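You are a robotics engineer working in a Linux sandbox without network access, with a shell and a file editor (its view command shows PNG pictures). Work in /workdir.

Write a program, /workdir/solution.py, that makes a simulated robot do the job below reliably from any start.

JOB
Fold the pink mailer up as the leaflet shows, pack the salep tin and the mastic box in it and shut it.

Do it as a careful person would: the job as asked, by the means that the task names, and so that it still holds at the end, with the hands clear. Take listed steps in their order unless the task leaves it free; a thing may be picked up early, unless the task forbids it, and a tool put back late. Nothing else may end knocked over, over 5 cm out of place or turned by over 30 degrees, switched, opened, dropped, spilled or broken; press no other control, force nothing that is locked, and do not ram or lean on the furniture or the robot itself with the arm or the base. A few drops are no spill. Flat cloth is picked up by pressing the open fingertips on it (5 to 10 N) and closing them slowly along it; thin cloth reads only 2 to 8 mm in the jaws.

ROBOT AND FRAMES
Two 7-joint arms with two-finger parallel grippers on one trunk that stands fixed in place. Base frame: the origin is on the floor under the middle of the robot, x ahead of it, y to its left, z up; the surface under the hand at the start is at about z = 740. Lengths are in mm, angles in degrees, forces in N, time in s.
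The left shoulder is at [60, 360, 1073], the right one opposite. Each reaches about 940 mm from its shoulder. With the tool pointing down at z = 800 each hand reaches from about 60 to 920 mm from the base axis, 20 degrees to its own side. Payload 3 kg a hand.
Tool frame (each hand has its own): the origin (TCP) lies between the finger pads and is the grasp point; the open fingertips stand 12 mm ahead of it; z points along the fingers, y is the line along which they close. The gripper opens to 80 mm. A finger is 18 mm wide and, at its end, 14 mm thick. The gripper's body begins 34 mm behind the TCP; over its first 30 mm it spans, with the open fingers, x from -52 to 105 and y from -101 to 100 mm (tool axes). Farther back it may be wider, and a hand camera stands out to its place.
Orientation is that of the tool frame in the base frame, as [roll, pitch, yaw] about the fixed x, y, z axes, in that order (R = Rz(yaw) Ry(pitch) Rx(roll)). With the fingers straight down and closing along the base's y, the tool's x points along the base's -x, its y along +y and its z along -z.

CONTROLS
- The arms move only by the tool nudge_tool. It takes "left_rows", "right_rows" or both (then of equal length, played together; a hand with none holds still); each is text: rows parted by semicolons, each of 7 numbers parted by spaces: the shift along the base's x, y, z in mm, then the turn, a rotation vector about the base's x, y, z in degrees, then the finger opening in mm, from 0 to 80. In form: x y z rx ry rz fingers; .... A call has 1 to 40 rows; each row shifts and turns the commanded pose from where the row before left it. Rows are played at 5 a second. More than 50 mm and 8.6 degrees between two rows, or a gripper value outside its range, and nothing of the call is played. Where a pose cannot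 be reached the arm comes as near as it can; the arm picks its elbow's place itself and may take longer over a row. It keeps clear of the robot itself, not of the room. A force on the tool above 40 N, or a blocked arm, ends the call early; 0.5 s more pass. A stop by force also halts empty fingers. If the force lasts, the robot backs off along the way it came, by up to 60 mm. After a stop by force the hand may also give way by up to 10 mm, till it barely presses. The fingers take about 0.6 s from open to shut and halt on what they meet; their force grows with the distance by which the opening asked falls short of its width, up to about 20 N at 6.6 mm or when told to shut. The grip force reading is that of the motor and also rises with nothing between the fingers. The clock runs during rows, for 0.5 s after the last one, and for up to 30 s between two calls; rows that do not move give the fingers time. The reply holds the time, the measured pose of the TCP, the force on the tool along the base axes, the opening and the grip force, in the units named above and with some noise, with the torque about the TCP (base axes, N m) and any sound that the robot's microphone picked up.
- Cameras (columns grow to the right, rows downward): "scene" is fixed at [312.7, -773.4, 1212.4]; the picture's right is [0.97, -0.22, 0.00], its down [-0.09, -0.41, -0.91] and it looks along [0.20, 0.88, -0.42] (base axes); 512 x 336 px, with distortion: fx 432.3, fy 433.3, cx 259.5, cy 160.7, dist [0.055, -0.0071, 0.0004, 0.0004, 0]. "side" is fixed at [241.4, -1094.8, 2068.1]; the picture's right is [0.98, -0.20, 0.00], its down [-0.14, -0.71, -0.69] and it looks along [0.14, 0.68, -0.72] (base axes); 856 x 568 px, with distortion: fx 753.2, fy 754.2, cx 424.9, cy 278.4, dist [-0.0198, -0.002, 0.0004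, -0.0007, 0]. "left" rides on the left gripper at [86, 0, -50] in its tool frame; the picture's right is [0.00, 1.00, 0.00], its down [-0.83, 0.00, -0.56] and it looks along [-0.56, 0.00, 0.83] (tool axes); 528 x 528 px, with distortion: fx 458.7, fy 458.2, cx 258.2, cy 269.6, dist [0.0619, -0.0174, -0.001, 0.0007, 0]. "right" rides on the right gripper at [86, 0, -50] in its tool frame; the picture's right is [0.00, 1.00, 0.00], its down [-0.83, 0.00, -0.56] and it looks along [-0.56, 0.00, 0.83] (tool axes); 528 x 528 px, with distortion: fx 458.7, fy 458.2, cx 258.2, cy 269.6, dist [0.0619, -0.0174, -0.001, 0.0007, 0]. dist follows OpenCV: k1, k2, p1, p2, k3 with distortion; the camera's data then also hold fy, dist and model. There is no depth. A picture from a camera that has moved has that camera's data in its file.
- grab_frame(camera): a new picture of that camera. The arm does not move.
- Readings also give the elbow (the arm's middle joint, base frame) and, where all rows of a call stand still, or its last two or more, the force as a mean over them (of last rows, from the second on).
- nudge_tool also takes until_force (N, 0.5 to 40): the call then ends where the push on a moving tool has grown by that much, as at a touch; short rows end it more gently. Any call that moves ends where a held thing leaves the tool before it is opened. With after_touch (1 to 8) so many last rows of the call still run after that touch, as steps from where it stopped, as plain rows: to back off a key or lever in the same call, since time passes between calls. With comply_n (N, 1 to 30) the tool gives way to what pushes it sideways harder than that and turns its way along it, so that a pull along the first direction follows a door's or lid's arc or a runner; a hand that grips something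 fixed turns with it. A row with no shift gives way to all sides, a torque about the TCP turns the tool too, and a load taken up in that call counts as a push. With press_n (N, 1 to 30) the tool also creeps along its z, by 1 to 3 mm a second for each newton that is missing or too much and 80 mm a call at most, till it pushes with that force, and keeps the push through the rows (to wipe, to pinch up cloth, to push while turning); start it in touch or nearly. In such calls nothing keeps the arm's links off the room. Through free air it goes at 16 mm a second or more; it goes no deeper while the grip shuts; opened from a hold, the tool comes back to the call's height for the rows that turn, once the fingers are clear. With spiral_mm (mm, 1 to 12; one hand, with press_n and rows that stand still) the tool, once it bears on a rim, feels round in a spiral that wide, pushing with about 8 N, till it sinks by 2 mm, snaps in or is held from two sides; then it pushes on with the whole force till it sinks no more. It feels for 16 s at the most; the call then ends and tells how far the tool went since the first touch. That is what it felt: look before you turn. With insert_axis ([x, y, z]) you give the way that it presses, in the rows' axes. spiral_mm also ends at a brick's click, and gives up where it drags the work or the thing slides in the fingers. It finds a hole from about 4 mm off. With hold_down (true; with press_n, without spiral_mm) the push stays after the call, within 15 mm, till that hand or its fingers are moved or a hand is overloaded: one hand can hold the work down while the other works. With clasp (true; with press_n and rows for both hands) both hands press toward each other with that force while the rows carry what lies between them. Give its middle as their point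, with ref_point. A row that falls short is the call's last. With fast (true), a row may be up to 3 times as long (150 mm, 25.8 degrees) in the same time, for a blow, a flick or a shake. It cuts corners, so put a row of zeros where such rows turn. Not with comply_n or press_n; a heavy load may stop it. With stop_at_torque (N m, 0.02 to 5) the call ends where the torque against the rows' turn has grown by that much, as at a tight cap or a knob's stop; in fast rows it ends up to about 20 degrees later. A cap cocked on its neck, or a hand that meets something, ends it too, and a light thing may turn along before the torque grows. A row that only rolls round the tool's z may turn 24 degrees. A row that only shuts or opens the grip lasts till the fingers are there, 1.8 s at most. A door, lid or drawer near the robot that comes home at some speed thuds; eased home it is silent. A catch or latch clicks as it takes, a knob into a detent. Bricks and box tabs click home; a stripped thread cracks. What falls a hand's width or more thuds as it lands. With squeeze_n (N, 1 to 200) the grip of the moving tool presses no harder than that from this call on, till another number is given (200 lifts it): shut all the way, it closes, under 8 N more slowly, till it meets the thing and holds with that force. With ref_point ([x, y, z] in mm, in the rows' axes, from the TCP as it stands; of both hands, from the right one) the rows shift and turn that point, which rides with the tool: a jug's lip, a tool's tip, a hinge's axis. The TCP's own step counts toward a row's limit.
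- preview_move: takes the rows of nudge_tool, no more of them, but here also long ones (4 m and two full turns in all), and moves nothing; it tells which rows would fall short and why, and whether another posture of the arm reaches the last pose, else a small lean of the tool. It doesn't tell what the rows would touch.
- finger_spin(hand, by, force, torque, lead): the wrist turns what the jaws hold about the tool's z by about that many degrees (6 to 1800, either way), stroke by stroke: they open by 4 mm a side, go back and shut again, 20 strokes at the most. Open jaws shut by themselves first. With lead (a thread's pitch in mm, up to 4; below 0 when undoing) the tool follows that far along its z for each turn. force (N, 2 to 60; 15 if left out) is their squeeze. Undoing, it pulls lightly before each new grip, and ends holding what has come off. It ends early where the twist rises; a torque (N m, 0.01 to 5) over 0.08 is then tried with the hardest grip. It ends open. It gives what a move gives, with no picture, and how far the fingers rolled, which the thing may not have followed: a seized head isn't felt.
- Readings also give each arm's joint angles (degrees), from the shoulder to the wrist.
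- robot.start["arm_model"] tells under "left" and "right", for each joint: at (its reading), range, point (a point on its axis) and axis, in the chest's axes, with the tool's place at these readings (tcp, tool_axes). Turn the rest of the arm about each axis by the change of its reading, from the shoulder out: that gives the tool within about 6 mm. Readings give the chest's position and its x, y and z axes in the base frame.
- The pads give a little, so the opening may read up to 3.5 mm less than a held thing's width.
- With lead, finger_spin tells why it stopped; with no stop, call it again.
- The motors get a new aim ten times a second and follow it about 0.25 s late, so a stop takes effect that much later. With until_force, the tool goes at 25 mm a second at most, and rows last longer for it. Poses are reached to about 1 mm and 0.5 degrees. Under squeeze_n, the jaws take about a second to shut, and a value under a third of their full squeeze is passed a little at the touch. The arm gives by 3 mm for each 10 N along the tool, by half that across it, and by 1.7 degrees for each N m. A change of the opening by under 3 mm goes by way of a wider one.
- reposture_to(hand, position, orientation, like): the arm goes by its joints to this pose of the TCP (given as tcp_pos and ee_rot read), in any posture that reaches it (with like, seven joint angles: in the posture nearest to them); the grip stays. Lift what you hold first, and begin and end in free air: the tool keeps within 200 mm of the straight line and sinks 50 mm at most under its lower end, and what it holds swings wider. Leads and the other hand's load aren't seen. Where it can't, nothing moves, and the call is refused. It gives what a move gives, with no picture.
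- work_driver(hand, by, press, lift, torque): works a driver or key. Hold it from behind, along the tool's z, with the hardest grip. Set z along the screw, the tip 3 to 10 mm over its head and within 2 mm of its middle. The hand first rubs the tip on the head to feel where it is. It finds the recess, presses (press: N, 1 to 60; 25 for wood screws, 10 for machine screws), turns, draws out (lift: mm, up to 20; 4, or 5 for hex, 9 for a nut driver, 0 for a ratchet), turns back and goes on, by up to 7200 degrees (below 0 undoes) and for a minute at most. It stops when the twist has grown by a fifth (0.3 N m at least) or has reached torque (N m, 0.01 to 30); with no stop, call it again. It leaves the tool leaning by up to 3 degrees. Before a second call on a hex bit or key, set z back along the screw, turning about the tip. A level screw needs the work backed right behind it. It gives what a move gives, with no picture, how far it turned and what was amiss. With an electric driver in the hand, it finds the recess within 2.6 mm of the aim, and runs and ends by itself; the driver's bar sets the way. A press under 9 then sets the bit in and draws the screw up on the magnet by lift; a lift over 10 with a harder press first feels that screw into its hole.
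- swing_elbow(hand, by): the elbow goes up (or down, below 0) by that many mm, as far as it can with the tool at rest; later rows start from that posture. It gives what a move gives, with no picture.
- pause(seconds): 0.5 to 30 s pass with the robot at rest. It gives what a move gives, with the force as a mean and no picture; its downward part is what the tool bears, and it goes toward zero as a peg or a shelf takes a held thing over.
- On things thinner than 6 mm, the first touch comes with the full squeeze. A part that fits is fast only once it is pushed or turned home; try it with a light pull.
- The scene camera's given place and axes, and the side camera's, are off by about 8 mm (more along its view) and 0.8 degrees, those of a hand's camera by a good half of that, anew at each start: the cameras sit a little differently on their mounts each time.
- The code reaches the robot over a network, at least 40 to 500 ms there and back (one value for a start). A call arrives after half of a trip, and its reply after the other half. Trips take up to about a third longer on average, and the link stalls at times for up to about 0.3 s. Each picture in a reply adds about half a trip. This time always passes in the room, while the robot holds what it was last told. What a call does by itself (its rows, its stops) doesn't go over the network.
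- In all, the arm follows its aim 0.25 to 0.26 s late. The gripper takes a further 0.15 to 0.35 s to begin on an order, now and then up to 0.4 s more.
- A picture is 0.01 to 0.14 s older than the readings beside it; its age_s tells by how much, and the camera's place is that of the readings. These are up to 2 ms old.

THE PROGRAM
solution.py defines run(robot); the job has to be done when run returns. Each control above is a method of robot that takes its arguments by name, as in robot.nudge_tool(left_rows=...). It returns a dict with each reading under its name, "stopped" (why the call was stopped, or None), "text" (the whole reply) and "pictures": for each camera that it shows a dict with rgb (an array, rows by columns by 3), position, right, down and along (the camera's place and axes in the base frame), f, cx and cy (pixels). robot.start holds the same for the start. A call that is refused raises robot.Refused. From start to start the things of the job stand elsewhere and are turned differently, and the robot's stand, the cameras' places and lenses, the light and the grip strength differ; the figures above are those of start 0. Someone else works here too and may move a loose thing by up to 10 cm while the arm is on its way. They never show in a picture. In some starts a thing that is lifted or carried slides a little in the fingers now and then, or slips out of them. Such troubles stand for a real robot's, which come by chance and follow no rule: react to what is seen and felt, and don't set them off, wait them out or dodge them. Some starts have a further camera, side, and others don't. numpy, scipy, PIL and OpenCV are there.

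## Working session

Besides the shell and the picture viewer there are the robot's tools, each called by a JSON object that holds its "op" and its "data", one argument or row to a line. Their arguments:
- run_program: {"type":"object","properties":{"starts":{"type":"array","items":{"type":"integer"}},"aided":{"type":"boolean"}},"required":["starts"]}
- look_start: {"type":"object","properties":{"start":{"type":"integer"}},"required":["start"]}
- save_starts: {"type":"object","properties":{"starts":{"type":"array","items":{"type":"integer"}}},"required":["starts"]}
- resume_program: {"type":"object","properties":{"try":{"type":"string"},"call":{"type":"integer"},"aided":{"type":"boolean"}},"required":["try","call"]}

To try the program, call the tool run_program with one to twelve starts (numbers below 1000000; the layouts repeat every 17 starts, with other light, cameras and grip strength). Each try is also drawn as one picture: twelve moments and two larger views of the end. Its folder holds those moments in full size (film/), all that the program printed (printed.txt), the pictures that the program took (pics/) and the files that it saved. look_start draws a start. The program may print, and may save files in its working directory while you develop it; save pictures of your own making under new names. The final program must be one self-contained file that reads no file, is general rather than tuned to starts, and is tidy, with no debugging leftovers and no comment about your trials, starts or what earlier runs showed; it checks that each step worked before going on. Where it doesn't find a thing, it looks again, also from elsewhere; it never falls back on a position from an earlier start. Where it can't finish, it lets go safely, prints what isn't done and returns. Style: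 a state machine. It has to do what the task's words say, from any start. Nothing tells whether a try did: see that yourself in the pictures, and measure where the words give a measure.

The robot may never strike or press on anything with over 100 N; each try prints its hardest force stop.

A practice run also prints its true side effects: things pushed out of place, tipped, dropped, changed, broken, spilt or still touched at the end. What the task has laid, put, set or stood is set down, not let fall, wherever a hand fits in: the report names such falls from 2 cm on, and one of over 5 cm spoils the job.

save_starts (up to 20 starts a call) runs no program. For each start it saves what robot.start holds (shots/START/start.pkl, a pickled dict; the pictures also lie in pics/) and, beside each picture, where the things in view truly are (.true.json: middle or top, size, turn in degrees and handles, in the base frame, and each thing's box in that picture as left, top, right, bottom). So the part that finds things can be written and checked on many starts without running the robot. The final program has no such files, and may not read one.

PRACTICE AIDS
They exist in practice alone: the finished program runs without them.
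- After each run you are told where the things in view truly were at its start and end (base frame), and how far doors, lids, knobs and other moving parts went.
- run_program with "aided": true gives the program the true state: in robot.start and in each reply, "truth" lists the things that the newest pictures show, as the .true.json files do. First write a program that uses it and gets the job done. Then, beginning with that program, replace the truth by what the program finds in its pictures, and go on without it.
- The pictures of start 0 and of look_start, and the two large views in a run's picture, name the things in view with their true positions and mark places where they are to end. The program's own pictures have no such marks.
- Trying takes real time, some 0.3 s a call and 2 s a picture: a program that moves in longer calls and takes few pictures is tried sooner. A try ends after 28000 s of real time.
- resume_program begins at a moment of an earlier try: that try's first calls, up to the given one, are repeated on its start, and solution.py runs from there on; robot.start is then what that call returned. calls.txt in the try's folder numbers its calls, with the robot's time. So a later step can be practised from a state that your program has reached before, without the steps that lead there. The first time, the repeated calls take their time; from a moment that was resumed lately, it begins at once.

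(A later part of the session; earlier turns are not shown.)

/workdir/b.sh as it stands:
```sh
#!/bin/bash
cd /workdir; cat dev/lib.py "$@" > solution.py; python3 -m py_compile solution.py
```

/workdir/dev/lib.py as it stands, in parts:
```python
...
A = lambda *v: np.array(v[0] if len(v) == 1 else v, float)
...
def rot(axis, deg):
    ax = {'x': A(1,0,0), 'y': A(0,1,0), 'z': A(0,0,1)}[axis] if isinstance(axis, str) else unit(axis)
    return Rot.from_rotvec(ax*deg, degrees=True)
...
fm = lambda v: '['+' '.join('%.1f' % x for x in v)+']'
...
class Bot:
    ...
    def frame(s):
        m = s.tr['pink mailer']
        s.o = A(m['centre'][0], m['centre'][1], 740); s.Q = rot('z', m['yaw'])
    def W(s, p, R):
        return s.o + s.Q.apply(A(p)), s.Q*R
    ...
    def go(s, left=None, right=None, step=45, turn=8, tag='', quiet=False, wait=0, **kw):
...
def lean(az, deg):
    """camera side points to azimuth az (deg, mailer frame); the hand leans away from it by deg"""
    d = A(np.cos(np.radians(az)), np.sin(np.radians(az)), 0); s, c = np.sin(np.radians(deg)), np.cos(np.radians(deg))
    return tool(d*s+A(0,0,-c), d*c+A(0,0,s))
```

{"op": "run_program", "data": {
  "starts": [2],
  "aided": true
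}}

```text
start 2: the program ran to its end; ended at 64 s after 33 calls; force stops 6, the hardest at 40 N; side effects: none; picture: runs/016_start2/film.png
truly, at the start (base frame, mm): pink mailer middle [635.0, 32.0, 741.0], turned 173.0 degrees; salep tin middle [743.0, 387.0, 748.0], turned 138.0 degrees; pink mailer inside top [635.0, 29.0, 743.0], turned 173.0 degrees; mastic box middle [591.0, -413.0, 748.0], turned -172.0 degrees; pink mailer tuck flap middle [605.0, -215.0, 741.0], turned to -0.0 degrees (shut 90.0, open 0.0); pink mailer lid middle [615.0, -136.0, 741.0], turned to -0.0 degrees (shut 90.0, open 0.0); pink mailer left lid wing middle [712.0, -149.0, 741.0], turned to 0.0 degrees (shut 90.0, open 0.0); pink mailer right lid wing middle [517.0, -125.0, 741.0], turned to 0.0 degrees (shut 90.0, open 0.0); pink mailer back wall middle [625.0, -53.0, 741.0], turned to -0.0 degrees (shut 90.0, open 0.0); pink mailer left back ear middle [734.0, -64.0, 741.0], turned to 0.0 degrees (shut 90.0, open 0.0); pink mailer right back ear middle [516.0, -38.0, 741.0], turned to 0.0 degrees (shut 90.0, open 0.0); pink mailer right front ear middle [536.0, 129.0, 741.0], turned to -0.0 degrees (shut 90.0, open 0.0); pink mailer front wall middle [645.0, 117.0, 741.0], turned to 0.0 degrees (shut 90.0, open 0.0); pink mailer left outer wall middle [752.0, 18.0, 741.0], turned to -0.0 degrees (shut 90.0, open 0.0); pink mailer left wall top middle [784.0, 14.0, 741.0], turned to 0.0 degrees (shut 90.0, open 0.0); pink mailer right outer wall middle [518.0, 47.0, 741.0], turned to -0.0 degrees (shut 90.0, open 0.0)
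truly, at the end (base frame, mm): pink mailer middle [625.0, 2.0, 742.0], turned 172.0 degrees; salep tin middle [743.0, 387.0, 748.0], turned 138.0 degrees; pink mailer inside top [624.0, -2.0, 743.0], turned 172.0 degrees; mastic box middle [591.0, -413.0, 748.0], turned -172.0 degrees; pink mailer lid middle [602.0, -166.0, 742.0], turned to -0.0 degrees (shut 90.0, open 0.0); pink mailer front wall middle [636.0, 86.0, 742.0], turned to 0.2 degrees (shut 90.0, open 0.0); pink mailer tuck flap middle [591.0, -245.0, 742.0], turned to 0.1 degrees (shut 90.0, open 0.0); pink mailer right lid wing middle [504.0, -154.0, 742.0], turned to 0.2 degrees (shut 90.0, open 0.0); pink mailer left lid wing middle [699.0, -180.0, 742.0], turned to 0.3 degrees (shut 90.0, open 0.0); pink mailer back wall middle [613.0, -83.0, 742.0], turned to -0.0 degrees (shut 90.0, open 0.0); pink mailer right front ear middle [527.0, 100.0, 742.0], turned to 0.0 degrees (shut 90.0, open 0.0); pink mailer left front ear middle [745.0, 71.0, 742.0], turned to 0.2 degrees (shut 90.0, open 0.0); pink mailer right outer wall middle [508.0, 18.0, 742.0], turned to 0.1 degrees (shut 90.0, open 0.0); pink mailer left outer wall middle [741.0, -14.0, 742.0], turned to 0.0 degrees (shut 90.0, open 0.0); pink mailer right back ear middle [505.0, -67.0, 742.0], turned to 0.1 degrees (shut 90.0, open 0.0); pink mailer left back ear middle [722.0, -96.0, 742.0], turned to 0.3 degrees (shut 90.0, open 0.0)
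truly, parts that move: pink mailer tuck flap turns from 90 (shut) to 0 (open) degrees: -0 at the start, -0 to 0.1 on the way, 0.1 at the end; pink mailer lid turns from 90 (shut) to 0 (open) degrees: -0 at the start, -0.1 to -0 on the way, -0 at the end; pink mailer left lid wing turns from 90 (shut) to 0 (open) degrees: 0 at the start, -0.1 to 0.3 on the way, 0.3 at the end; pink mailer right lid wing turns from 90 (shut) to 0 (open) degrees: 0 at the start, 0 to 0.2 on the way, 0.2 at the end; pink mailer back wall turns from 90 (shut) to 0 (open) degrees: -0 at the start, -0.1 to -0 on the way, -0 at the end; pink mailer left back ear turns from 90 (shut) to 0 (open) degrees: 0 at the start, 0 to 0.3 on the way, 0.3 at the end; pink mailer right back ear turns from 90 (shut) to 0 (open) degrees: 0 at the start, 0 to 0.1 on the way, 0.1 at the end; pink mailer right front ear turns from 90 (shut) to 0 (open) degrees: -0 at the start, -0 to -0 on the way, 0 at the end
#4 table t=10.4 r p[-161.3 206.5 14.4] e[-0.7 -4.1 0.2] a0.9 f[0.6 -5.6 14.9] g80.1 |  | m [634, -1, 742] y172 t0 
[634.  -2. 740.]
#6  t=13.9 r p[2.3 33.7 15.5] e[2.3 3.7 -2.5] a0.2 f[-0.7 -0.9 0.5] g80.1 |  | m [634, -2, 741] y172 t0 stopped in row 6 (right hand): the force on the tool passed its limit at 40 N (the readings are from after the stop); the commanded pose is now the me
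#8 drag 5 10 t=19.6 r p[31.9 33.7 15.1] e[-0.3 0.0 -0.2] a0.2 f[-1.2 0.4 4.9] g79.8 |  | m [623, 0, 741] y172 t0 
[623.   0. 740.]
#11  t=24.1 r p[-0.1 29.4 15.4] e[-0.1 -0.6 -2.6] a0.2 f[0.5 0.3 1.1] g80.0 |  | m [624, 0, 741] y172 t0 stopped in row 4 (right hand): the force on the tool passed its limit at 40 N (the readings are from after the stop); the commanded pose is now the me
#12 drag 15 10 t=27.8 r p[-23.5 26.9 15.3] e[6.6 -2.5 -0.1] a0.2 f[0.6 0.5 1.1] g80.0 |  | m [639, 0, 741] y172 t0 stopped in row 14 (right hand): the force on the tool passed its limit at 40 N (the readings are from after the stop); the commanded pose is now the m
[639.   0. 740.]
#16 drag 15 50 t=33.7 r p[-4.4 27.4 15.2] e[26.2 -1.3 0.0] a0.2 f[0.4 -0.7 0.0] g79.9 |  | m [642, 1, 741] y172 t0 stopped in row 2 (right hand): the force on the tool passed its limit at 40 N (the readings are from after the stop); the commanded pose is now the me
[642.   1. 740.]
#20 drag 25 25 t=39.7 r p[0.2 28.7 15.4] e[-28.4 0.0 0.4] a0.5 f[0.5 -1.0 1.3] g80.0 |  | m [641, 2, 741] y172 t0 stopped in row 3 (right hand): the force on the tool passed its limit at 40 N (the readings are from after the stop); the commanded pose is now the me
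[641.   2. 740.]
#24 lean t=46.8 r p[25.0 32.6 17.9] e[-4.3 1.6 0.2] a0.8 f[-5.3 2.5 13.3] g79.1 |  | m [625, 3, 741] y172 t0 
#25  t=47.9 r p[25.3 32.9 18.1] e[0.3 0.3 -24.8] a0.7 f[0.8 1.2 2.5] g80.1 |  | m [624, 3, 741] y172 t0 stopped in row 1 (right hand): the force on the tool passed its limit at 40 N (the readings are from after the stop); the commanded pose is now the me
#28 hold t=55.4 l p[0.5 -49.3 17.4] e[0.5 0.7 -4.6] a0.1 f[10.3 -1.1 26.9] g70.4 |  | m [624, 3, 741] y172 t0 
#31 card t=61.5 r p[-1.1 185.9 15.3] e[-0.5 -4.2 0.2] a1.0 f[-0.4 -10.4 10.9] g80.0 |  | m [625, 2, 741] y172 t0 
109.40099549293518
```

```bash
cd /workdir; cat > dev/e9.py <<'EOF'
import time
def run(robot):
    t0=time.time()
    b = Bot(robot); b.frame(); W = b.W
    RV = lean(-90, 0)
    h='right'
    def slide(p0, d, N, v, tag, g=80, R=RV, z=15, turn=0):
        b.frame(); o = b.o.copy(); Q = b.Q
        b.go(right=[W([*p0,z+25],R)+(g,)], quiet=True)
        b.go(right=[W([*p0,z+4],R)], step=8, quiet=True)
        b.go(right=[b.cmd[h]]*4, press_n=N, insert_axis=[0,0,-1], quiet=True)
        p,R = b.cmd[h]
        b.go(right=[(p+b.Q.apply([*d,0]),rot('z',turn)*R)], press_n=N, insert_axis=[0,0,-1], step=v/5, turn=3, tag=tag)
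        p,R = b.cmd[h]; b.go(right=[(p+[0,0,25],R)], quiet=True)
        b.frame(); print('   moved', fm(Q.inv().apply(b.o-o)), 'of', d, (b.Q*Q.inv()).as_rotvec(degrees=True)[2].round(), turn)
    b.go(right=[W([0,0,120],RV)], quiet=True)
    slide((0,0),(0,-40),6,25,'base toolx')
    slide((0,85),(40,0),6,25,'back tooly')
    slide((0,85),(0,40),6,25,'back toolx')
    slide((0,0),(-40,0),6,25,'base tooly shut',g=0)
    slide((0,85),(40,0),6,60,'back tooly g60',g=60)
    slide((0,85),(0,0),6,25,'back twist',g=70,turn=30)
    slide((0,0),(0,0),6,25,'base twist',g=70,turn=-30)
    print(time.time()-t0)
EOF
./b.sh dev/e9.py
```

```text
(no output)
```

{"op": "run_program", "data": {
  "starts": [2],
  "aided": true
}}

```text
start 2: the program ran to its end; ended at 68 s after 36 calls; force stops 0; side effects: none; picture: runs/017_start2/film.png
truly, at the start (base frame, mm): pink mailer middle [635.0, 32.0, 741.0], turned 173.0 degrees; salep tin middle [743.0, 387.0, 748.0], turned 138.0 degrees; pink mailer inside top [635.0, 29.0, 743.0], turned 173.0 degrees; mastic box middle [591.0, -413.0, 748.0], turned -172.0 degrees; pink mailer tuck flap middle [605.0, -215.0, 741.0], turned to -0.0 degrees (shut 90.0, open 0.0); pink mailer lid middle [615.0, -136.0, 741.0], turned to -0.0 degrees (shut 90.0, open 0.0); pink mailer left lid wing middle [712.0, -149.0, 741.0], turned to 0.0 degrees (shut 90.0, open 0.0); pink mailer right lid wing middle [517.0, -125.0, 741.0], turned to 0.0 degrees (shut 90.0, open 0.0); pink mailer back wall middle [625.0, -53.0, 741.0], turned to -0.0 degrees (shut 90.0, open 0.0); pink mailer left back ear middle [734.0, -64.0, 741.0], turned to 0.0 degrees (shut 90.0, open 0.0); pink mailer right back ear middle [516.0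, -38.0, 741.0], turned to 0.0 degrees (shut 90.0, open 0.0); pink mailer right front ear middle [536.0, 129.0, 741.0], turned to -0.0 degrees (shut 90.0, open 0.0); pink mailer front wall middle [645.0, 117.0, 741.0], turned to 0.0 degrees (shut 90.0, open 0.0); pink mailer left outer wall middle [752.0, 18.0, 741.0], turned to -0.0 degrees (shut 90.0, open 0.0); pink mailer left wall top middle [784.0, 14.0, 741.0], turned to 0.0 degrees (shut 90.0, open 0.0); pink mailer right outer wall middle [518.0, 47.0, 741.0], turned to -0.0 degrees (shut 90.0, open 0.0)
truly, at the end (base frame, mm): pink mailer middle [621.0, 26.0, 742.0], turned 173.0 degrees; salep tin middle [743.0, 387.0, 748.0], turned 138.0 degrees; pink mailer inside top [621.0, 22.0, 743.0], turned 173.0 degrees; mastic box middle [591.0, -413.0, 748.0], turned -172.0 degrees; pink mailer front wall middle [631.0, 111.0, 742.0], turned to 0.1 degrees (shut 90.0, open 0.0); pink mailer back wall middle [611.0, -59.0, 742.0], turned to 0.0 degrees (shut 90.0, open 0.0); pink mailer left outer wall middle [738.0, 12.0, 742.0], turned to 0.0 degrees (shut 90.0, open 0.0); pink mailer right outer wall middle [505.0, 40.0, 742.0], turned to 0.0 degrees (shut 90.0, open 0.0); pink mailer left front ear middle [740.0, 97.0, 742.0], turned to 0.0 degrees (shut 90.0, open 0.0); pink mailer right front ear middle [522.0, 122.0, 742.0], turned to 0.0 degrees (shut 90.0, open 0.0); pink mailer left back ear middle [721.0, -70.0, 742.0], turned to 0.1 degrees (shut 90.0, open 0.0); pink mailer right back ear middle [502.0, -45.0, 742.0], turned to 0.1 degrees (shut 90.0, open 0.0); pink mailer left wall top middle [770.0, 9.0, 742.0], turned to 0.0 degrees (shut 90.0, open 0.0); pink mailer right wall top middle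 [472.0, 44.0, 742.0], turned to 0.0 degrees (shut 90.0, open 0.0); pink mailer lid middle [602.0, -142.0, 742.0], turned to -0.0 degrees (shut 90.0, open 0.0); pink mailer left inner wall middle [802.0, 5.0, 742.0], turned to 0.0 degrees (shut 90.0, open 0.0)
truly, parts that move: pink mailer tuck flap turns from 90 (shut) to 0 (open) degrees: -0 at the start, -0 to -0 on the way, -0 at the end; pink mailer lid turns from 90 (shut) to 0 (open) degrees: -0 at the start, -0 to -0 on the way, -0 at the end; pink mailer left lid wing turns from 90 (shut) to 0 (open) degrees: 0 at the start, 0 to 0.3 on the way, 0.3 at the end; pink mailer right lid wing turns from 90 (shut) to 0 (open) degrees: 0 at the start, 0 to 0.2 on the way, 0.2 at the end; pink mailer back wall turns from 90 (shut) to 0 (open) degrees: -0 at the start, -0 to -0 on the way, 0 at the end; pink mailer left back ear turns from 90 (shut) to 0 (open) degrees: 0 at the start, 0 to 0.1 on the way, 0.1 at the end; pink mailer right back ear turns from 90 (shut) to 0 (open) degrees: 0 at the start, 0 to 0.1 on the way, 0.1 at the end; pink mailer right front ear turns from 90 (shut) to 0 (open) degrees: -0 at the start, -0 to -0 on the way, 0 at the end
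#5 base toolx t=12.5 r p[0.4 -39.9 15.3] e[1.0 0.7 0.2] a0.1 f[-0.5 2.6 6.7] g79.9 |  | m [639, 51, 741] y173 t0 
   moved [-0.8 -18.2 0.0] of (0, -40) 0.0 0
#10 back tooly t=21.3 r p[39.4 83.9 15.5] e[-0.3 0.2 0.4] a0.1 f[-1.3 0.0 4.1] g79.9 |  | m [623, 53, 742] y173 t0 
   moved [15.3 -1.1 0.0] of (40, 0) 0.0 0
#15 back toolx t=29.9 r p[0.2 124.1 15.2] e[-0.3 -0.5 -0.1] a0.1 f[0.3 -2.1 4.6] g79.9 |  | m [622, 30, 741] y173 t0 
   moved [-1.9 23.9 0.0] of (0, 40) 0.0 0
#20 base tooly shut t=39.1 r p[-39.6 2.0 15.5] e[0.3 0.6 0.3] a0.2 f[2.2 -0.7 4.3] g0.2 |  | m [645, 28, 741] y172 t0 
   moved [-23.1 -0.8 0.0] of (-40, 0) -1.0 0
#25 back tooly g60 t=47.7 r p[39.2 83.4 15.4] e[-1.0 -0.3 0.3] a0.2 f[-2.7 -0.7 5.7] g59.7 |  | m [627, 30, 742] y171 t0 
   moved [18.2 -0.5 0.0] of (40, 0) -1.0 0
#30 back twist t=57.2 r p[2.1 84.5 15.2] e[0.2 0.3 0.0] a0.1 f[-1.8 -0.2 6.9] g70.0 |  | m [622, 28, 742] y175 t0 
   moved [4.6 2.8 0.0] of (0, 0) 4.0 30
#35 base twist t=66.4 r p[0.2 -0.3 15.2] e[0.5 0.4 0.0] a5.6 f[3.2 3.5 9.3] g70.0 |  | m [622, 26, 741] y173 t0 right hand out of reach, approached as far as the arm can: row 9 (row 9: joint 7 at its end (1 is at the shoulder); short by 0.0 mm and 0.0 degrees)
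   moved [0.8 2.1 0.0] of (0, 0) -2.0 -30
107.200519323349
```

```bash
cd /workdir; python3 - <<'EOF'
s=open('dev/e9.py').read()
i=s.index("    slide((0,0),(0,-40)"); j=s.index("    print(time.time()-t0)")
s=s[:i]+'''    slide((0,165),(0,-40),6,40,'lid',g=0)
    slide((0,165),(0,40),14,40,'lid 14',g=0)
    slide((0,165),(-40,0),6,40,'lid open',g=70)
    slide((-100,180),(0,-40),6,40,'wing',g=0)
    slide((-100,180),(0,40),14,40,'wing 14',g=0)
    slide((0,0),(0,-40),14,40,'base 14',g=0)
    slide((118,0),(40,0),6,40,'outer',g=0)
    slide((0,0),(0,40),2,40,'base 2',g=0)
'''+s[j:]
open('dev/e9.py','w').write(s)
EOF
./b.sh dev/e9.py
```

```text
(no output)
```

{"op": "run_program", "data": {
  "starts": [2],
  "aided": true
}}

```text
start 2: the program ran to its end; ended at 73 s after 41 calls; force stops 2, the hardest at 40 N; side effects: none; picture: runs/018_start2/film.png
truly, at the start (base frame, mm): pink mailer middle [635.0, 32.0, 741.0], turned 173.0 degrees; salep tin middle [743.0, 387.0, 748.0], turned 138.0 degrees; pink mailer inside top [635.0, 29.0, 743.0], turned 173.0 degrees; mastic box middle [591.0, -413.0, 748.0], turned -172.0 degrees; pink mailer tuck flap middle [605.0, -215.0, 741.0], turned to -0.0 degrees (shut 90.0, open 0.0); pink mailer lid middle [615.0, -136.0, 741.0], turned to -0.0 degrees (shut 90.0, open 0.0); pink mailer left lid wing middle [712.0, -149.0, 741.0], turned to 0.0 degrees (shut 90.0, open 0.0); pink mailer right lid wing middle [517.0, -125.0, 741.0], turned to 0.0 degrees (shut 90.0, open 0.0); pink mailer back wall middle [625.0, -53.0, 741.0], turned to -0.0 degrees (shut 90.0, open 0.0); pink mailer left back ear middle [734.0, -64.0, 741.0], turned to 0.0 degrees (shut 90.0, open 0.0); pink mailer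 right back ear middle [516.0, -38.0, 741.0], turned to 0.0 degrees (shut 90.0, open 0.0); pink mailer right front ear middle [536.0, 129.0, 741.0], turned to -0.0 degrees (shut 90.0, open 0.0); pink mailer front wall middle [645.0, 117.0, 741.0], turned to 0.0 degrees (shut 90.0, open 0.0); pink mailer left outer wall middle [752.0, 18.0, 741.0], turned to -0.0 degrees (shut 90.0, open 0.0); pink mailer left wall top middle [784.0, 14.0, 741.0], turned to 0.0 degrees (shut 90.0, open 0.0); pink mailer right outer wall middle [518.0, 47.0, 741.0], turned to -0.0 degrees (shut 90.0, open 0.0)
truly, at the end (base frame, mm): pink mailer middle [624.0, 13.0, 741.0], turned 177.0 degrees; salep tin middle [743.0, 387.0, 748.0], turned 138.0 degrees; pink mailer inside top [624.0, 9.0, 743.0], turned 177.0 degrees; mastic box middle [591.0, -413.0, 748.0], turned -172.0 degrees; pink mailer back wall middle [620.0, -73.0, 742.0], turned to 0.0 degrees (shut 90.0, open 0.0); pink mailer front wall middle [629.0, 98.0, 742.0], turned to 0.1 degrees (shut 90.0, open 0.0); pink mailer right back ear middle [510.0, -65.0, 742.0], turned to 0.1 degrees (shut 90.0, open 0.0); pink mailer right outer wall middle [507.0, 19.0, 742.0], turned to 0.0 degrees (shut 90.0, open 0.0); pink mailer left back ear middle [729.0, -77.0, 742.0], turned to 0.2 degrees (shut 90.0, open 0.0); pink mailer left outer wall middle [742.0, 6.0, 742.0], turned to 0.0 degrees (shut 90.0, open 0.0); pink mailer lid middle [615.0, -156.0, 742.0], turned to -0.0 degrees (shut 90.0, open 0.0); pink mailer right wall top middle [475.0, 21.0, 742.0], turned to 0.4 degrees (shut 90.0, open 0.0); pink mailer left wall top middle [774.0, 5.0, 742.0], turned to 0.0 degrees (shut 90.0, open 0.0); pink mailer right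 front ear middle [519.0, 103.0, 742.0], turned to 0.1 degrees (shut 90.0, open 0.0); pink mailer left front ear middle [739.0, 91.0, 742.0], turned to 0.0 degrees (shut 90.0, open 0.0); pink mailer right lid wing middle [517.0, -152.0, 742.0], turned to 0.3 degrees (shut 90.0, open 0.0)
truly, parts that move: pink mailer tuck flap turns from 90 (shut) to 0 (open) degrees: -0 at the start, -0 to 0.3 on the way, 0.3 at the end; pink mailer lid turns from 90 (shut) to 0 (open) degrees: -0 at the start, -0 to -0 on the way, -0 at the end; pink mailer left lid wing turns from 90 (shut) to 0 (open) degrees: 0 at the start, 0 to 0.3 on the way, -0 at the end; pink mailer right lid wing turns from 90 (shut) to 0 (open) degrees: 0 at the start, 0 to 0.3 on the way, 0.3 at the end; pink mailer back wall turns from 90 (shut) to 0 (open) degrees: -0 at the start, -0 to -0 on the way, 0 at the end; pink mailer left back ear turns from 90 (shut) to 0 (open) degrees: 0 at the start, 0 to 0.2 on the way, 0.2 at the end; pink mailer right back ear turns from 90 (shut) to 0 (open) degrees: 0 at the start, 0 to 0.1 on the way, 0.1 at the end; pink mailer right front ear turns from 90 (shut) to 0 (open) degrees: -0 at the start, -0 to 0.1 on the way, 0.1 at the end
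#5 lid t=12.6 r p[-0.9 125.4 15.2] e[-0.4 0.4 0.0] a0.1 f[0.4 2.8 6.2] g0.1 |  | m [640, 51, 741] y173 t0 
   moved [-2.6 -19.5 0.0] of (0, -40) 0.0 0
#10 lid 14 t=21.1 r p[-1.6 200.4 14.9] e[-1.3 -4.2 -0.2] a0.6 f[1.9 -7.2 15.3] g0.1 |  | m [638, 17, 742] y173 t0 
   moved [-2.3 35.0 0.0] of (0, 40) 0.0 0
#13  t=25.7 r p[1.2 169.2 15.2] e[1.2 4.2 -3.8] a0.2 f[0.3 0.6 -0.2] g69.7 |  | m [638, 16, 742] y173 t0 stopped in row 3 (right hand): the force on the tool passed its limit at 40 N (the readings are from after the stop); the commanded pose is now the me
#15 lid open t=29.7 r p[-38.9 169.2 15.3] e[-0.0 0.1 0.2] a0.2 f[0.6 0.2 5.8] g69.7 |  | m [652, 14, 742] y175 t0 
   moved [-14.1 0.3 0.0] of (-40, 0) 1.0 0
#20 wing t=38.4 r p[-100.2 142.6 15.2] e[0.1 1.4 0.1] a0.1 f[-0.5 4.0 8.0] g0.0 |  | m [651, 38, 741] y176 t0 
   moved [4.5 -23.7 0.0] of (0, -40) 2.0 0
#25 wing 14 t=46.3 r p[-101.4 212.7 14.9] e[-1.2 -4.2 -0.1] a0.6 f[0.5 -6.5 14.9] g0.0 |  | m [653, 5, 742] y175 t0 
   moved [-5.4 33.7 0.0] of (0, 40) -1.0 0
#30 base 14 t=54.5 r p[1.3 -7.6 15.4] e[-2.2 29.1 0.2] a0.2 f[-0.1 0.1 -0.3] g0.0 |  | m [656, 14, 741] y175 t0 stopped in row 3 (right hand): the force on the tool passed its limit at 40 N (the readings are from after the stop); the commanded pose is now the me
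   moved [-2.1 -10.2 0.0] of (0, -40) 0.0 0
#35 outer t=62.7 r p[155.9 0.1 15.4] e[-2.1 -0.1 0.2] a0.4 f[-2.2 0.8 4.6] g0.0 |  | m [624, 21, 742] y177 t0 
   moved [32.5 -4.2 0.0] of (40, 0) 2.0 0
#40 base 2 t=71.1 r p[1.0 40.0 15.2] e[-0.7 0.3 -0.1] a0.4 f[0.9 -1.0 1.9] g0.0 |  | m [624, 13, 741] y177 t0 
   moved [-0.4 8.0 0.0] of (0, 40) 0.0 0
141.98071789741516
```

```bash
cd /workdir; python3 - <<'EOF'
s=open('dev/e9.py').read()
i=s.index("    slide((0,165),(0,-40),6"); j=s.index("    print(time.time()-t0)")
s=s[:i]+'''    slide((0,165),(0,-40),14,30,'lid -y',g=70)
    slide((0,165),(40,0),14,30,'lid +x',g=70)
    slide((0,165),(-40,0),14,30,'lid -x',g=70)
    slide((0,165),(0,0),14,30,'lid twist',g=70,turn=15)
    slide((0,0),(0,40),14,30,'base +y',g=70)
    slide((0,85),(0,-40),14,30,'back -y',g=70)
    slide((0,85),(40,0),20,15,'back +x',g=70)
'''+s[j:]
s=s.replace("b.go(right=[W([*p0,z+25],R)+(g,)], quiet=True)","b.go(right=[W([*p0,z+25],R)+(g,)], quiet=True, wait=1)").replace("z+4],R)], step=8","z+5],R)], step=5")
open('dev/e9.py','w').write(s)
EOF
./b.sh dev/e9.py
```

```text
(no output)
```

{"op": "run_program", "data": {
  "starts": [2],
  "aided": true
}}

```text
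start 2: the program ran to its end; ended at 68 s after 36 calls; force stops 1, the hardest at 40 N; side effects: none; picture: runs/019_start2/film.png
truly, at the start (base frame, mm): pink mailer middle [635.0, 32.0, 741.0], turned 173.0 degrees; salep tin middle [743.0, 387.0, 748.0], turned 138.0 degrees; pink mailer inside top [635.0, 29.0, 743.0], turned 173.0 degrees; mastic box middle [591.0, -413.0, 748.0], turned -172.0 degrees; pink mailer tuck flap middle [605.0, -215.0, 741.0], turned to -0.0 degrees (shut 90.0, open 0.0); pink mailer lid middle [615.0, -136.0, 741.0], turned to -0.0 degrees (shut 90.0, open 0.0); pink mailer left lid wing middle [712.0, -149.0, 741.0], turned to 0.0 degrees (shut 90.0, open 0.0); pink mailer right lid wing middle [517.0, -125.0, 741.0], turned to 0.0 degrees (shut 90.0, open 0.0); pink mailer back wall middle [625.0, -53.0, 741.0], turned to -0.0 degrees (shut 90.0, open 0.0); pink mailer left back ear middle [734.0, -64.0, 741.0], turned to 0.0 degrees (shut 90.0, open 0.0); pink mailer right back ear middle [516.0, -38.0, 741.0], turned to 0.0 degrees (shut 90.0, open 0.0); pink mailer right front ear middle [536.0, 129.0, 741.0], turned to -0.0 degrees (shut 90.0, open 0.0); pink mailer front wall middle [645.0, 117.0, 741.0], turned to 0.0 degrees (shut 90.0, open 0.0); pink mailer left outer wall middle [752.0, 18.0, 741.0], turned to -0.0 degrees (shut 90.0, open 0.0); pink mailer left wall top middle [784.0, 14.0, 741.0], turned to 0.0 degrees (shut 90.0, open 0.0); pink mailer right outer wall middle [518.0, 47.0, 741.0], turned to -0.0 degrees (shut 90.0, open 0.0)
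truly, at the end (base frame, mm): pink mailer middle [604.0, 78.0, 742.0], turned 174.0 degrees; salep tin middle [743.0, 387.0, 748.0], turned 138.0 degrees; pink mailer inside top [604.0, 74.0, 743.0], turned 174.0 degrees; mastic box middle [591.0, -413.0, 748.0], turned -172.0 degrees; pink mailer back wall middle [595.0, -7.0, 742.0], turned to 0.0 degrees (shut 90.0, open 0.0); pink mailer lid middle [587.0, -90.0, 742.0], turned to 0.1 degrees (shut 90.0, open 0.0); pink mailer right back ear middle [486.0, 6.0, 742.0], turned to 1.1 degrees (shut 90.0, open 0.0); pink mailer right lid wing middle [489.0, -81.0, 742.0], turned to 0.9 degrees (shut 90.0, open 0.0); pink mailer left back ear middle [705.0, -17.0, 742.0], turned to 0.4 degrees (shut 90.0, open 0.0); pink mailer right outer wall middle [488.0, 91.0, 742.0], turned to 0.1 degrees (shut 90.0, open 0.0); pink mailer left lid wing middle [684.0, -101.0, 742.0], turned to 0.4 degrees (shut 90.0, open 0.0); pink mailer left outer wall middle [721.0, 66.0, 742.0], turned to 0.1 degrees (shut 90.0, open 0.0); pink mailer right wall top middle [455.0, 94.0, 742.0], turned to -0.0 degrees (shut 90.0, open 0.0); pink mailer tuck flap middle [578.0, -170.0, 742.0], turned to 0.3 degrees (shut 90.0, open 0.0); pink mailer front wall middle [613.0, 163.0, 742.0], turned to 0.2 degrees (shut 90.0, open 0.0); pink mailer left wall top middle [753.0, 63.0, 742.0], turned to 0.0 degrees (shut 90.0, open 0.0)
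truly, parts that move: pink mailer tuck flap turns from 90 (shut) to 0 (open) degrees: -0 at the start, -0 to 0.3 on the way, 0.3 at the end; pink mailer lid turns from 90 (shut) to 0 (open) degrees: -0 at the start, -0 to 0.1 on the way, 0.1 at the end; pink mailer left lid wing turns from 90 (shut) to 0 (open) degrees: 0 at the start, 0 to 0.4 on the way, 0.4 at the end; pink mailer right lid wing turns from 90 (shut) to 0 (open) degrees: 0 at the start, 0 to 0.9 on the way, 0.9 at the end; pink mailer back wall turns from 90 (shut) to 0 (open) degrees: -0 at the start, -0 to -0 on the way, 0 at the end; pink mailer left back ear turns from 90 (shut) to 0 (open) degrees: 0 at the start, 0 to 0.4 on the way, 0.4 at the end; pink mailer right back ear turns from 90 (shut) to 0 (open) degrees: 0 at the start, 0 to 1.1 on the way, 1.1 at the end; pink mailer right front ear turns from 90 (shut) to 0 (open) degrees: -0 at the start, -0 to 0.2 on the way, 0.2 at the end
#5 lid -y t=13.2 r p[-3.0 127.4 15.2] e[-1.4 1.4 0.2] a0.2 f[1.2 5.0 12.1] g69.8 |  | m [642, 68, 742] y173 t0 
   moved [-1.6 -36.5 0.0] of (0, -40) 0.0 0
#10 lid +x t=21.9 r p[38.1 162.3 15.0] e[-3.3 -0.9 -0.1] a0.2 f[-7.1 0.5 14.5] g69.4 |  | m [617, 72, 742] y172 t0 
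   moved [25.3 -0.9 0.0] of (40, 0) -1.0 0
#15 lid -x t=30.3 r p[-21.2 164.5 15.3] e[14.5 -0.6 0.3] a0.1 f[0.3 0.1 0.4] g70.0 |  | m [633, 71, 742] y172 t0 stopped in row 6 (right hand): the force on the tool passed its limit at 40 N (the readings are from after the stop); the commanded pose is now the me
   moved [-17.0 -1.4 0.0] of (-40, 0) 0.0 0
#20 lid twist t=38.4 r p[-0.5 163.9 15.1] e[-0.9 -1.8 -0.1] a0.7 f[1.3 -4.2 12.9] g69.7 |  | m [629, 69, 742] y174 t0 
   moved [3.7 2.5 0.0] of (0, 0) 2.0 15
#25 base +y t=47.7 r p[0.6 38.1 15.2] e[0.3 -3.8 0.2] a0.5 f[0.7 -5.2 12.4] g69.9 |  | m [627, 44, 741] y174 t0 
   moved [-0.6 25.1 0.0] of (0, 40) 0.0 0
#30 back -y t=56.3 r p[-1.0 48.9 15.2] e[-2.2 0.7 0.4] a0.3 f[-1.3 4.7 9.9] g69.8 |  | m [632, 75, 742] y174 t0 
   moved [-1.7 -31.4 0.0] of (0, -40) 0.0 0
#35 back +x t=66.1 r p[35.4 83.7 15.0] e[-5.5 -0.5 0.0] a0.4 f[-7.0 0.1 18.2] g68.5 | rbe=1 | m [605, 78, 742] y174 t0 
   moved [28.2 -0.1 0.0] of (40, 0) 0.0 0
99.64164876937866
```

```bash
cd /workdir; cat > dev/e8.py <<'EOF'
import time
def run(robot):
    t0=time.time()
    b = Bot(robot); b.frame(); W = b.W
    EDGE = 450
    RH = lean(-90, 35); RV = lean(0, 0); RP = lean(90, 40)
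    X = 70; h='left'
    b.go(right=[W([-156,76,120],RV)+(0,), W([-156,76,40],RV)], quiet=True, wait=1)
    b.go(right=[W([-156,76,17],RV)], step=6, quiet=True)
    b.go(right=[b.cmd['right']]*6, press_n=2.5, tag='press')
    p,R = b.cmd['right']
    b.go(right=[(p+[-50,0,0],R)], press_n=2.5, step=4, tag='push20')
    p,R = b.cmd['right']
    b.go(right=[(p+[-50,0,0],R)], press_n=2.5, step=8, tag='push40')
    p,R = b.cmd['right']; b.frame()
    b.go(right=[(p+[EDGE+48-b.o[0],0,0],R)], press_n=2.5, step=6, tag='push30')
    p,R = b.cmd['right']
    b.go(right=[(p+[3,0,50],R)], tag='up')
    b.frame()
    if b.o[0] > EDGE+55: return
    b.go(right=[W([-14,18,60],RH)+(70,), W([-14,18,30],RH)], left=[W([X,-150,120],RP)+(0,), W([X,-150,30],RP)], quiet=True)
    b.go(right=[W([-14,18,22],RH)], step=5, quiet=True)
    b.go(right=[b.cmd['right']]*5, press_n=12, hold_down=True, insert_axis=[0,0,-1], tag='hold')
    def C(th, r=46):   # finger's upper front edge at radius r behind the panel
        t = np.radians(th); c = A(X, -56.6-r*np.cos(t)-1.5*np.sin(t), 1.5+r*np.sin(t)-1.5*np.cos(t))
        return W(c-RP.apply([9,0,12.4]), RP)
    b.go(left=[C(-16,75), C(-25)], step=15, tag='under')
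    for a in (-10,15,30,45,60,75,90):
        b.go(left=[C(a-10),C(a-5),C(a)], tag='%d'%a, wait=2)
    b.go(left=[C(70),C(45)], step=15, tag='back')
    for th,w in ((105,0),(120,0),(120,30),(130,0)):
        b.go(left=[C(t) for t in np.arange(th-40,th+1,10)], step=12, tag='to %d'%th, wait=min(w,30))
        b.go(left=[C(th-25),C(th-50)], step=12, tag='back')
    b.go(left=[b.cmd[h]], wait=25, tag='later')
    print(time.time()-t0)
EOF
./b.sh dev/e8.py
```

```text
(no output)
```

{"op": "run_program", "data": {
  "starts": [2],
  "aided": true
}}

```text
start 2: the program ran to its end; ended at 17 s after 7 calls; force stops 0; side effects: none; picture: runs/020_start2/film.png
truly, at the start (base frame, mm): pink mailer middle [635.0, 32.0, 741.0], turned 173.0 degrees; salep tin middle [743.0, 387.0, 748.0], turned 138.0 degrees; pink mailer inside top [635.0, 29.0, 743.0], turned 173.0 degrees; mastic box middle [591.0, -413.0, 748.0], turned -172.0 degrees; pink mailer tuck flap middle [605.0, -215.0, 741.0], turned to -0.0 degrees (shut 90.0, open 0.0); pink mailer lid middle [615.0, -136.0, 741.0], turned to -0.0 degrees (shut 90.0, open 0.0); pink mailer left lid wing middle [712.0, -149.0, 741.0], turned to 0.0 degrees (shut 90.0, open 0.0); pink mailer right lid wing middle [517.0, -125.0, 741.0], turned to 0.0 degrees (shut 90.0, open 0.0); pink mailer back wall middle [625.0, -53.0, 741.0], turned to -0.0 degrees (shut 90.0, open 0.0); pink mailer left back ear middle [734.0, -64.0, 741.0], turned to 0.0 degrees (shut 90.0, open 0.0); pink mailer right back ear middle [516.0, -38.0, 741.0], turned to 0.0 degrees (shut 90.0, open 0.0); pink mailer right front ear middle [536.0, 129.0, 741.0], turned to -0.0 degrees (shut 90.0, open 0.0); pink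 mailer front wall middle [645.0, 117.0, 741.0], turned to 0.0 degrees (shut 90.0, open 0.0); pink mailer left outer wall middle [752.0, 18.0, 741.0], turned to -0.0 degrees (shut 90.0, open 0.0); pink mailer left wall top middle [784.0, 14.0, 741.0], turned to 0.0 degrees (shut 90.0, open 0.0); pink mailer right outer wall middle [518.0, 47.0, 741.0], turned to -0.0 degrees (shut 90.0, open 0.0)
truly, at the end (base frame, mm): pink mailer middle [506.0, 60.0, 741.0], turned 163.0 degrees; salep tin middle [743.0, 387.0, 748.0], turned 138.0 degrees; pink mailer inside top [505.0, 56.0, 743.0], turned 163.0 degrees; mastic box middle [591.0, -413.0, 748.0], turned -172.0 degrees; pink mailer left back ear middle [586.0, -53.0, 742.0], turned to 0.4 degrees (shut 90.0, open 0.0); pink mailer left wall top middle [649.0, 15.0, 742.0], turned to 0.0 degrees (shut 90.0, open 0.0); pink mailer left inner wall middle [680.0, 6.0, 742.0], turned to -0.0 degrees (shut 90.0, open 0.0); pink mailer left outer wall middle [618.0, 25.0, 742.0], turned to 0.0 degrees (shut 90.0, open 0.0); pink mailer left lid wing middle [549.0, -132.0, 742.0], turned to 0.0 degrees (shut 90.0, open 0.0); pink mailer back wall middle [481.0, -22.0, 742.0], turned to 0.0 degrees (shut 90.0, open 0.0); pink mailer left front ear middle [636.0, 107.0, 742.0], turned to 0.0 degrees (shut 90.0, open 0.0); pink mailer lid middle [456.0, -102.0, 742.0], turned to -0.0 degrees (shut 90.0, open 0.0); pink mailer front wall middle [531.0, 141.0, 742.0], turned to -0.0 degrees (shut 90.0, open 0.0); pink mailer tuck flap middle [432.0, -179.0, 742.0], turned to 0.0 degrees (shut 90.0, open 0.0); pink mailer right back ear middle [376.0, 12.0, 742.0], turned to 0.0 degrees (shut 90.0, open 0.0); pink mailer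 right lid wing middle [362.0, -74.0, 742.0], turned to 0.0 degrees (shut 90.0, open 0.0)
truly, parts that move: pink mailer tuck flap turns from 90 (shut) to 0 (open) degrees: -0 at the start, -0 to -0 on the way, 0 at the end; pink mailer lid turns from 90 (shut) to 0 (open) degrees: -0 at the start, -0 to -0 on the way, -0 at the end; pink mailer left lid wing turns from 90 (shut) to 0 (open) degrees: 0 at the start, 0 to 0 on the way, 0 at the end; pink mailer right lid wing turns from 90 (shut) to 0 (open) degrees: 0 at the start, 0 to 0 on the way, 0 at the end; pink mailer back wall turns from 90 (shut) to 0 (open) degrees: -0 at the start, -0 to -0 on the way, 0 at the end; pink mailer left back ear turns from 90 (shut) to 0 (open) degrees: 0 at the start, 0 to 0.4 on the way, 0.4 at the end; pink mailer right back ear turns from 90 (shut) to 0 (open) degrees: 0 at the start, 0 to 0 on the way, 0 at the end; pink mailer right front ear turns from 90 (shut) to 0 (open) degrees: -0 at the start, -0 to -0 on the way, -0 at the end
#3 press t=6.6 r p[-156.3 75.9 12.3] e[-0.3 -0.1 -4.7] a0.2 f[1.6 1.6 3.4] g0.2 |  | m [635, 32, 741] y173 t0 
#4 push20 t=10.2 r p[-107.3 82.4 12.3] e[-0.7 0.4 0.0] a0.3 f[0.8 0.6 0.9] g0.2 |  | m [599, 38, 742] y171 t0 
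#5 push40 t=12.6 r p[-57.8 88.4 12.2] e[-0.1 -0.1 -0.1] a0.3 f[-0.6 0.4 0.6] g0.2 |  | m [555, 47, 742] y167 t0 
#6 push30 t=15.6 r p[-92.5 91.1 12.3] e[0.0 -0.2 0.1] a0.2 f[-2.7 1.4 4.0] g0.2 |  | m [507, 59, 741] y163 t0 
#7 up t=16.9 r p[-95.6 90.4 61.8] e[-0.2 -0.0 -0.5] a0.2 f[-0.7 0.1 -0.3] g0.2 |  | m [506, 60, 741] y163 t0
```

```bash
cd /workdir; python3 - <<'EOF'
s=open('dev/e8.py').read()
i=s.index("    b.go(right=[W([-156,76,120]"); j=s.index("    if b.o[0] > EDGE")
s=s[:i]+'''    b.go(right=[W([-153,-75,70],RV)+(0,), W([-153,-75,40],RV)], quiet=True, wait=1)
    b.go(right=[W([-153,-75,17],RV)], step=6, quiet=True)
    b.go(right=[b.cmd['right']]*6, press_n=2.5, tag='press')
    p,R = b.cmd['right']
    b.go(right=[(p+[-50,0,0],R)], press_n=2.5, step=8, tag='push40')
    p,R = b.cmd['right']
    b.go(right=[(p+[3,0,50],R)], tag='up')
    b.frame()
'''+s[j:]
s=s.replace("if b.o[0] > EDGE+55: return","if W([X-14,-114,0],RV)[0][0] > EDGE-3: return")
open('dev/e8b.py','w').write(s)
EOF
./b.sh dev/e8b.py
```

```text
(no output)
```

{"op": "resume_program", "data": {
  "try": "020_start2",
  "call": 7,
  "aided": true
}}

```text
start 2: the program ran to its end; ended at 79 s after 26 calls; force stops 2, the hardest at 40 N; side effects: parcel is still touched; picture: runs/021_start2/film.png
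truly, at the start (base frame, mm): pink mailer middle [635.0, 32.0, 741.0], turned 173.0 degrees; salep tin middle [743.0, 387.0, 748.0], turned 138.0 degrees; pink mailer inside top [635.0, 29.0, 743.0], turned 173.0 degrees; mastic box middle [591.0, -413.0, 748.0], turned -172.0 degrees; pink mailer tuck flap middle [605.0, -215.0, 741.0], turned to -0.0 degrees (shut 90.0, open 0.0); pink mailer lid middle [615.0, -136.0, 741.0], turned to -0.0 degrees (shut 90.0, open 0.0); pink mailer left lid wing middle [712.0, -149.0, 741.0], turned to 0.0 degrees (shut 90.0, open 0.0); pink mailer right lid wing middle [517.0, -125.0, 741.0], turned to 0.0 degrees (shut 90.0, open 0.0); pink mailer back wall middle [625.0, -53.0, 741.0], turned to -0.0 degrees (shut 90.0, open 0.0); pink mailer left back ear middle [734.0, -64.0, 741.0], turned to 0.0 degrees (shut 90.0, open 0.0); pink mailer right back ear middle [516.0, -38.0, 741.0], turned to 0.0 degrees (shut 90.0, open 0.0); pink mailer right front ear middle [536.0, 129.0, 741.0], turned to -0.0 degrees (shut 90.0, open 0.0); pink mailer front wall middle [645.0, 117.0, 741.0], turned to 0.0 degrees (shut 90.0, open 0.0); pink mailer left outer wall middle [752.0, 18.0, 741.0], turned to -0.0 degrees (shut 90.0, open 0.0); pink mailer left wall top middle [784.0, 14.0, 741.0], turned to 0.0 degrees (shut 90.0, open 0.0); pink mailer right outer wall middle [518.0, 47.0, 741.0], turned to -0.0 degrees (shut 90.0, open 0.0)
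truly, at the end (base frame, mm): pink mailer middle [466.0, 42.0, 741.0], turned 169.0 degrees; salep tin middle [743.0, 387.0, 748.0], turned 138.0 degrees; pink mailer inside top [465.0, 38.0, 743.0], turned 169.0 degrees; mastic box middle [591.0, -413.0, 748.0], turned -172.0 degrees; pink mailer right front ear middle [374.0, 146.0, 742.0], turned to 0.0 degrees (shut 90.0, open 0.0); pink mailer back wall middle [450.0, -42.0, 741.0], turned to 0.0 degrees (shut 90.0, open 0.0); pink mailer front wall middle [482.0, 126.0, 742.0], turned to 0.3 degrees (shut 90.0, open 0.0); pink mailer left outer wall middle [581.0, 20.0, 742.0], turned to 0.1 degrees (shut 90.0, open 0.0); pink mailer right outer wall middle [350.0, 64.0, 741.0], turned to -0.4 degrees (shut 90.0, open 0.0); pink mailer left back ear middle [558.0, -61.0, 742.0], turned to 0.7 degrees (shut 90.0, open 0.0); pink mailer right wall top middle [319.0, 71.0, 741.0], turned to -0.0 degrees (shut 90.0, open 0.0); pink mailer left front ear middle [590.0, 104.0, 742.0], turned to 0.0 degrees (shut 90.0, open 0.0); pink mailer left wall top middle [613.0, 14.0, 742.0], turned to 0.0 degrees (shut 90.0, open 0.0); pink mailer right back ear middle [342.0, -20.0, 741.0], turned to 0.0 degrees (shut 90.0, open 0.0); pink mailer right inner wall middle [287.0, 77.0, 741.0], turned to -0.0 degrees (shut 90.0, open 0.0); pink mailer lid middle [434.0, -124.0, 741.0], turned to -0.0 degrees (shut 90.0, open 0.0)
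truly, parts that move: pink mailer tuck flap turns from 90 (shut) to 0 (open) degrees: -0 at the start, -0 to -0 on the way, 0 at the end; pink mailer lid turns from 90 (shut) to 0 (open) degrees: -0 at the start, -0 to -0 on the way, -0 at the end; pink mailer left lid wing turns from 90 (shut) to 0 (open) degrees: 0 at the start, 0 to 0 on the way, 0 at the end; pink mailer right lid wing turns from 90 (shut) to 0 (open) degrees: 0 at the start, 0 to 0 on the way, 0 at the end; pink mailer back wall turns from 90 (shut) to 0 (open) degrees: -0 at the start, -0 to -0 on the way, 0 at the end; pink mailer left back ear turns from 90 (shut) to 0 (open) degrees: 0 at the start, 0 to 0.8 on the way, 0.7 at the end; pink mailer right back ear turns from 90 (shut) to 0 (open) degrees: 0 at the start, 0 to 0 on the way, 0 at the end; pink mailer right front ear turns from 90 (shut) to 0 (open) degrees: -0 at the start, -0 to -0 on the way, 0 at the end
 -0.5 -0.3] g0.2 |  | m [466, 50, 742] y167 t0 
#8 hold t=33.8 r p[-14.7 17.5 17.9] e[-0.7 -0.5 -4.1] a0.3 f[1.6 1.5 11.6] g69.5 |  | m [466, 50, 741] y167 t0 
#9 under t=35.5 l p[74.1 -145.4 1.8] e[4.1 -32.8 17.4] a0.3 f[4.6 1.3 0.2] g10.4 |  | m [466, 49, 741] y167 t0 stopped in row 4 (left hand): the force on the tool passed its limit at 40 N (the readings are from after the stop); the commanded pose is now the mea
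#10 -10 t=36.8 l p[67.4 -139.3 1.5] e[-2.6 -22.8 5.8] a0.7 f[1.4 0.1 1.7] g0.0 |  | m [466, 49, 741] y167 t0 stopped in row 2 (left hand): the force on the tool passed its limit at 40 N (the readings are from after the stop); the commanded pose is now the mea
#11 15 t=38.7 l p[70.0 -117.0 15.3] e[0.0 -0.8 -0.4] a0.6 f[0.1 0.6 -0.4] g0.0 |  | m [466, 42, 741] y169 t0 
#12 30 t=40.8 l p[69.4 -112.9 26.3] e[-0.6 -0.8 -0.6] a0.5 f[-0.4 -1.1 1.0] g0.0 |  | m [466, 42, 741] y169 t0 
#13 45 t=42.8 l p[69.1 -105.7 36.2] e[-0.9 -0.6 -0.5] a0.5 f[0.6 0.5 -0.7] g0.0 |  | m [466, 42, 741] y169 t0 
#14 60 t=44.8 l p[69.2 -97.5 43.5] e[-0.8 -1.8 -0.8] a0.5 f[-0.3 -0.3 -0.4] g0.0 |  | m [466, 42, 741] y169 t0 
#15 75 t=46.7 l p[69.8 -86.2 49.2] e[-0.2 -1.4 -0.1] a0.5 f[-0.8 -0.2 -0.5] g0.0 |  | m [466, 42, 741] y169 t0 
#16 90 t=48.7 l p[69.6 -74.9 50.8] e[-0.4 -1.9 -0.4] a0.6 f[0.4 -0.3 -0.4] g0.0 |  | m [466, 42, 741] y169 t0 
#17 back t=50.5 l p[69.8 -107.9 36.6] e[-0.2 -2.8 -0.1] a0.5 f[0.0 0.0 -0.6] g0.0 |  | m [466, 42, 741] y169 t0 
#18 to 105 t=52.7 l p[68.5 -63.0 49.0] e[-1.5 -2.0 -1.0] a0.6 f[0.1 -0.1 0.4] g0.0 |  | m [466, 42, 741] y169 t0 
#19 back t=54.4 l p[69.2 -101.5 41.7] e[-0.8 -2.5 -0.3] a0.5 f[0.5 0.9 0.4] g0.0 |  | m [466, 42, 741] y169 t0 
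#20 to 120 t=56.5 l p[68.6 -50.5 45.0] e[-1.4 -0.7 -0.8] a0.5 f[0.3 0.5 0.0] g0.0 |  | m [466, 42, 741] y169 t0 
#21 back t=58.4 l p[69.3 -89.8 47.5] e[-0.7 -1.2 -0.4] a0.6 f[-0.1 0.7 0.6] g0.0 |  | m [466, 42, 741] y169 t0 
#22 to 120 t=66.3 l p[68.6 -50.8 45.3] e[-1.4 -1.0 -0.5] a0.5 f[-0.5 -0.1 -0.8] g0.0 |  | m [466, 42, 741] y169 t0 
#23 back t=68.1 l p[69.1 -89.5 48.0] e[-0.9 -0.9 0.1] a0.6 f[0.4 -0.5 -0.1] g0.0 |  | m [466, 42, 741] y169 t0 
#24 to 130 t=70.3 l p[68.4 -44.1 41.1] e[-1.6 -1.1 -0.3] a0.5 f[0.1 0.2 0.1] g0.0 |  | m [466, 42, 741] y169 t0 
#25 back t=72.1 l p[69.0 -81.9 50.1] e[-1.0 -0.9 -0.2] a0.6 f[1.0 1.3 -0.5] g0.0 |  | m [466, 42, 741] y169 t0 
#26 later t=78.2 l p[68.9 -81.9 49.9] e[-1.1 -1.0 -0.4] a0.6 f[-0.3 -0.4 -0.4] g0.0 |  | m [466, 42, 741] y169 t0 
77.69029498100281
```

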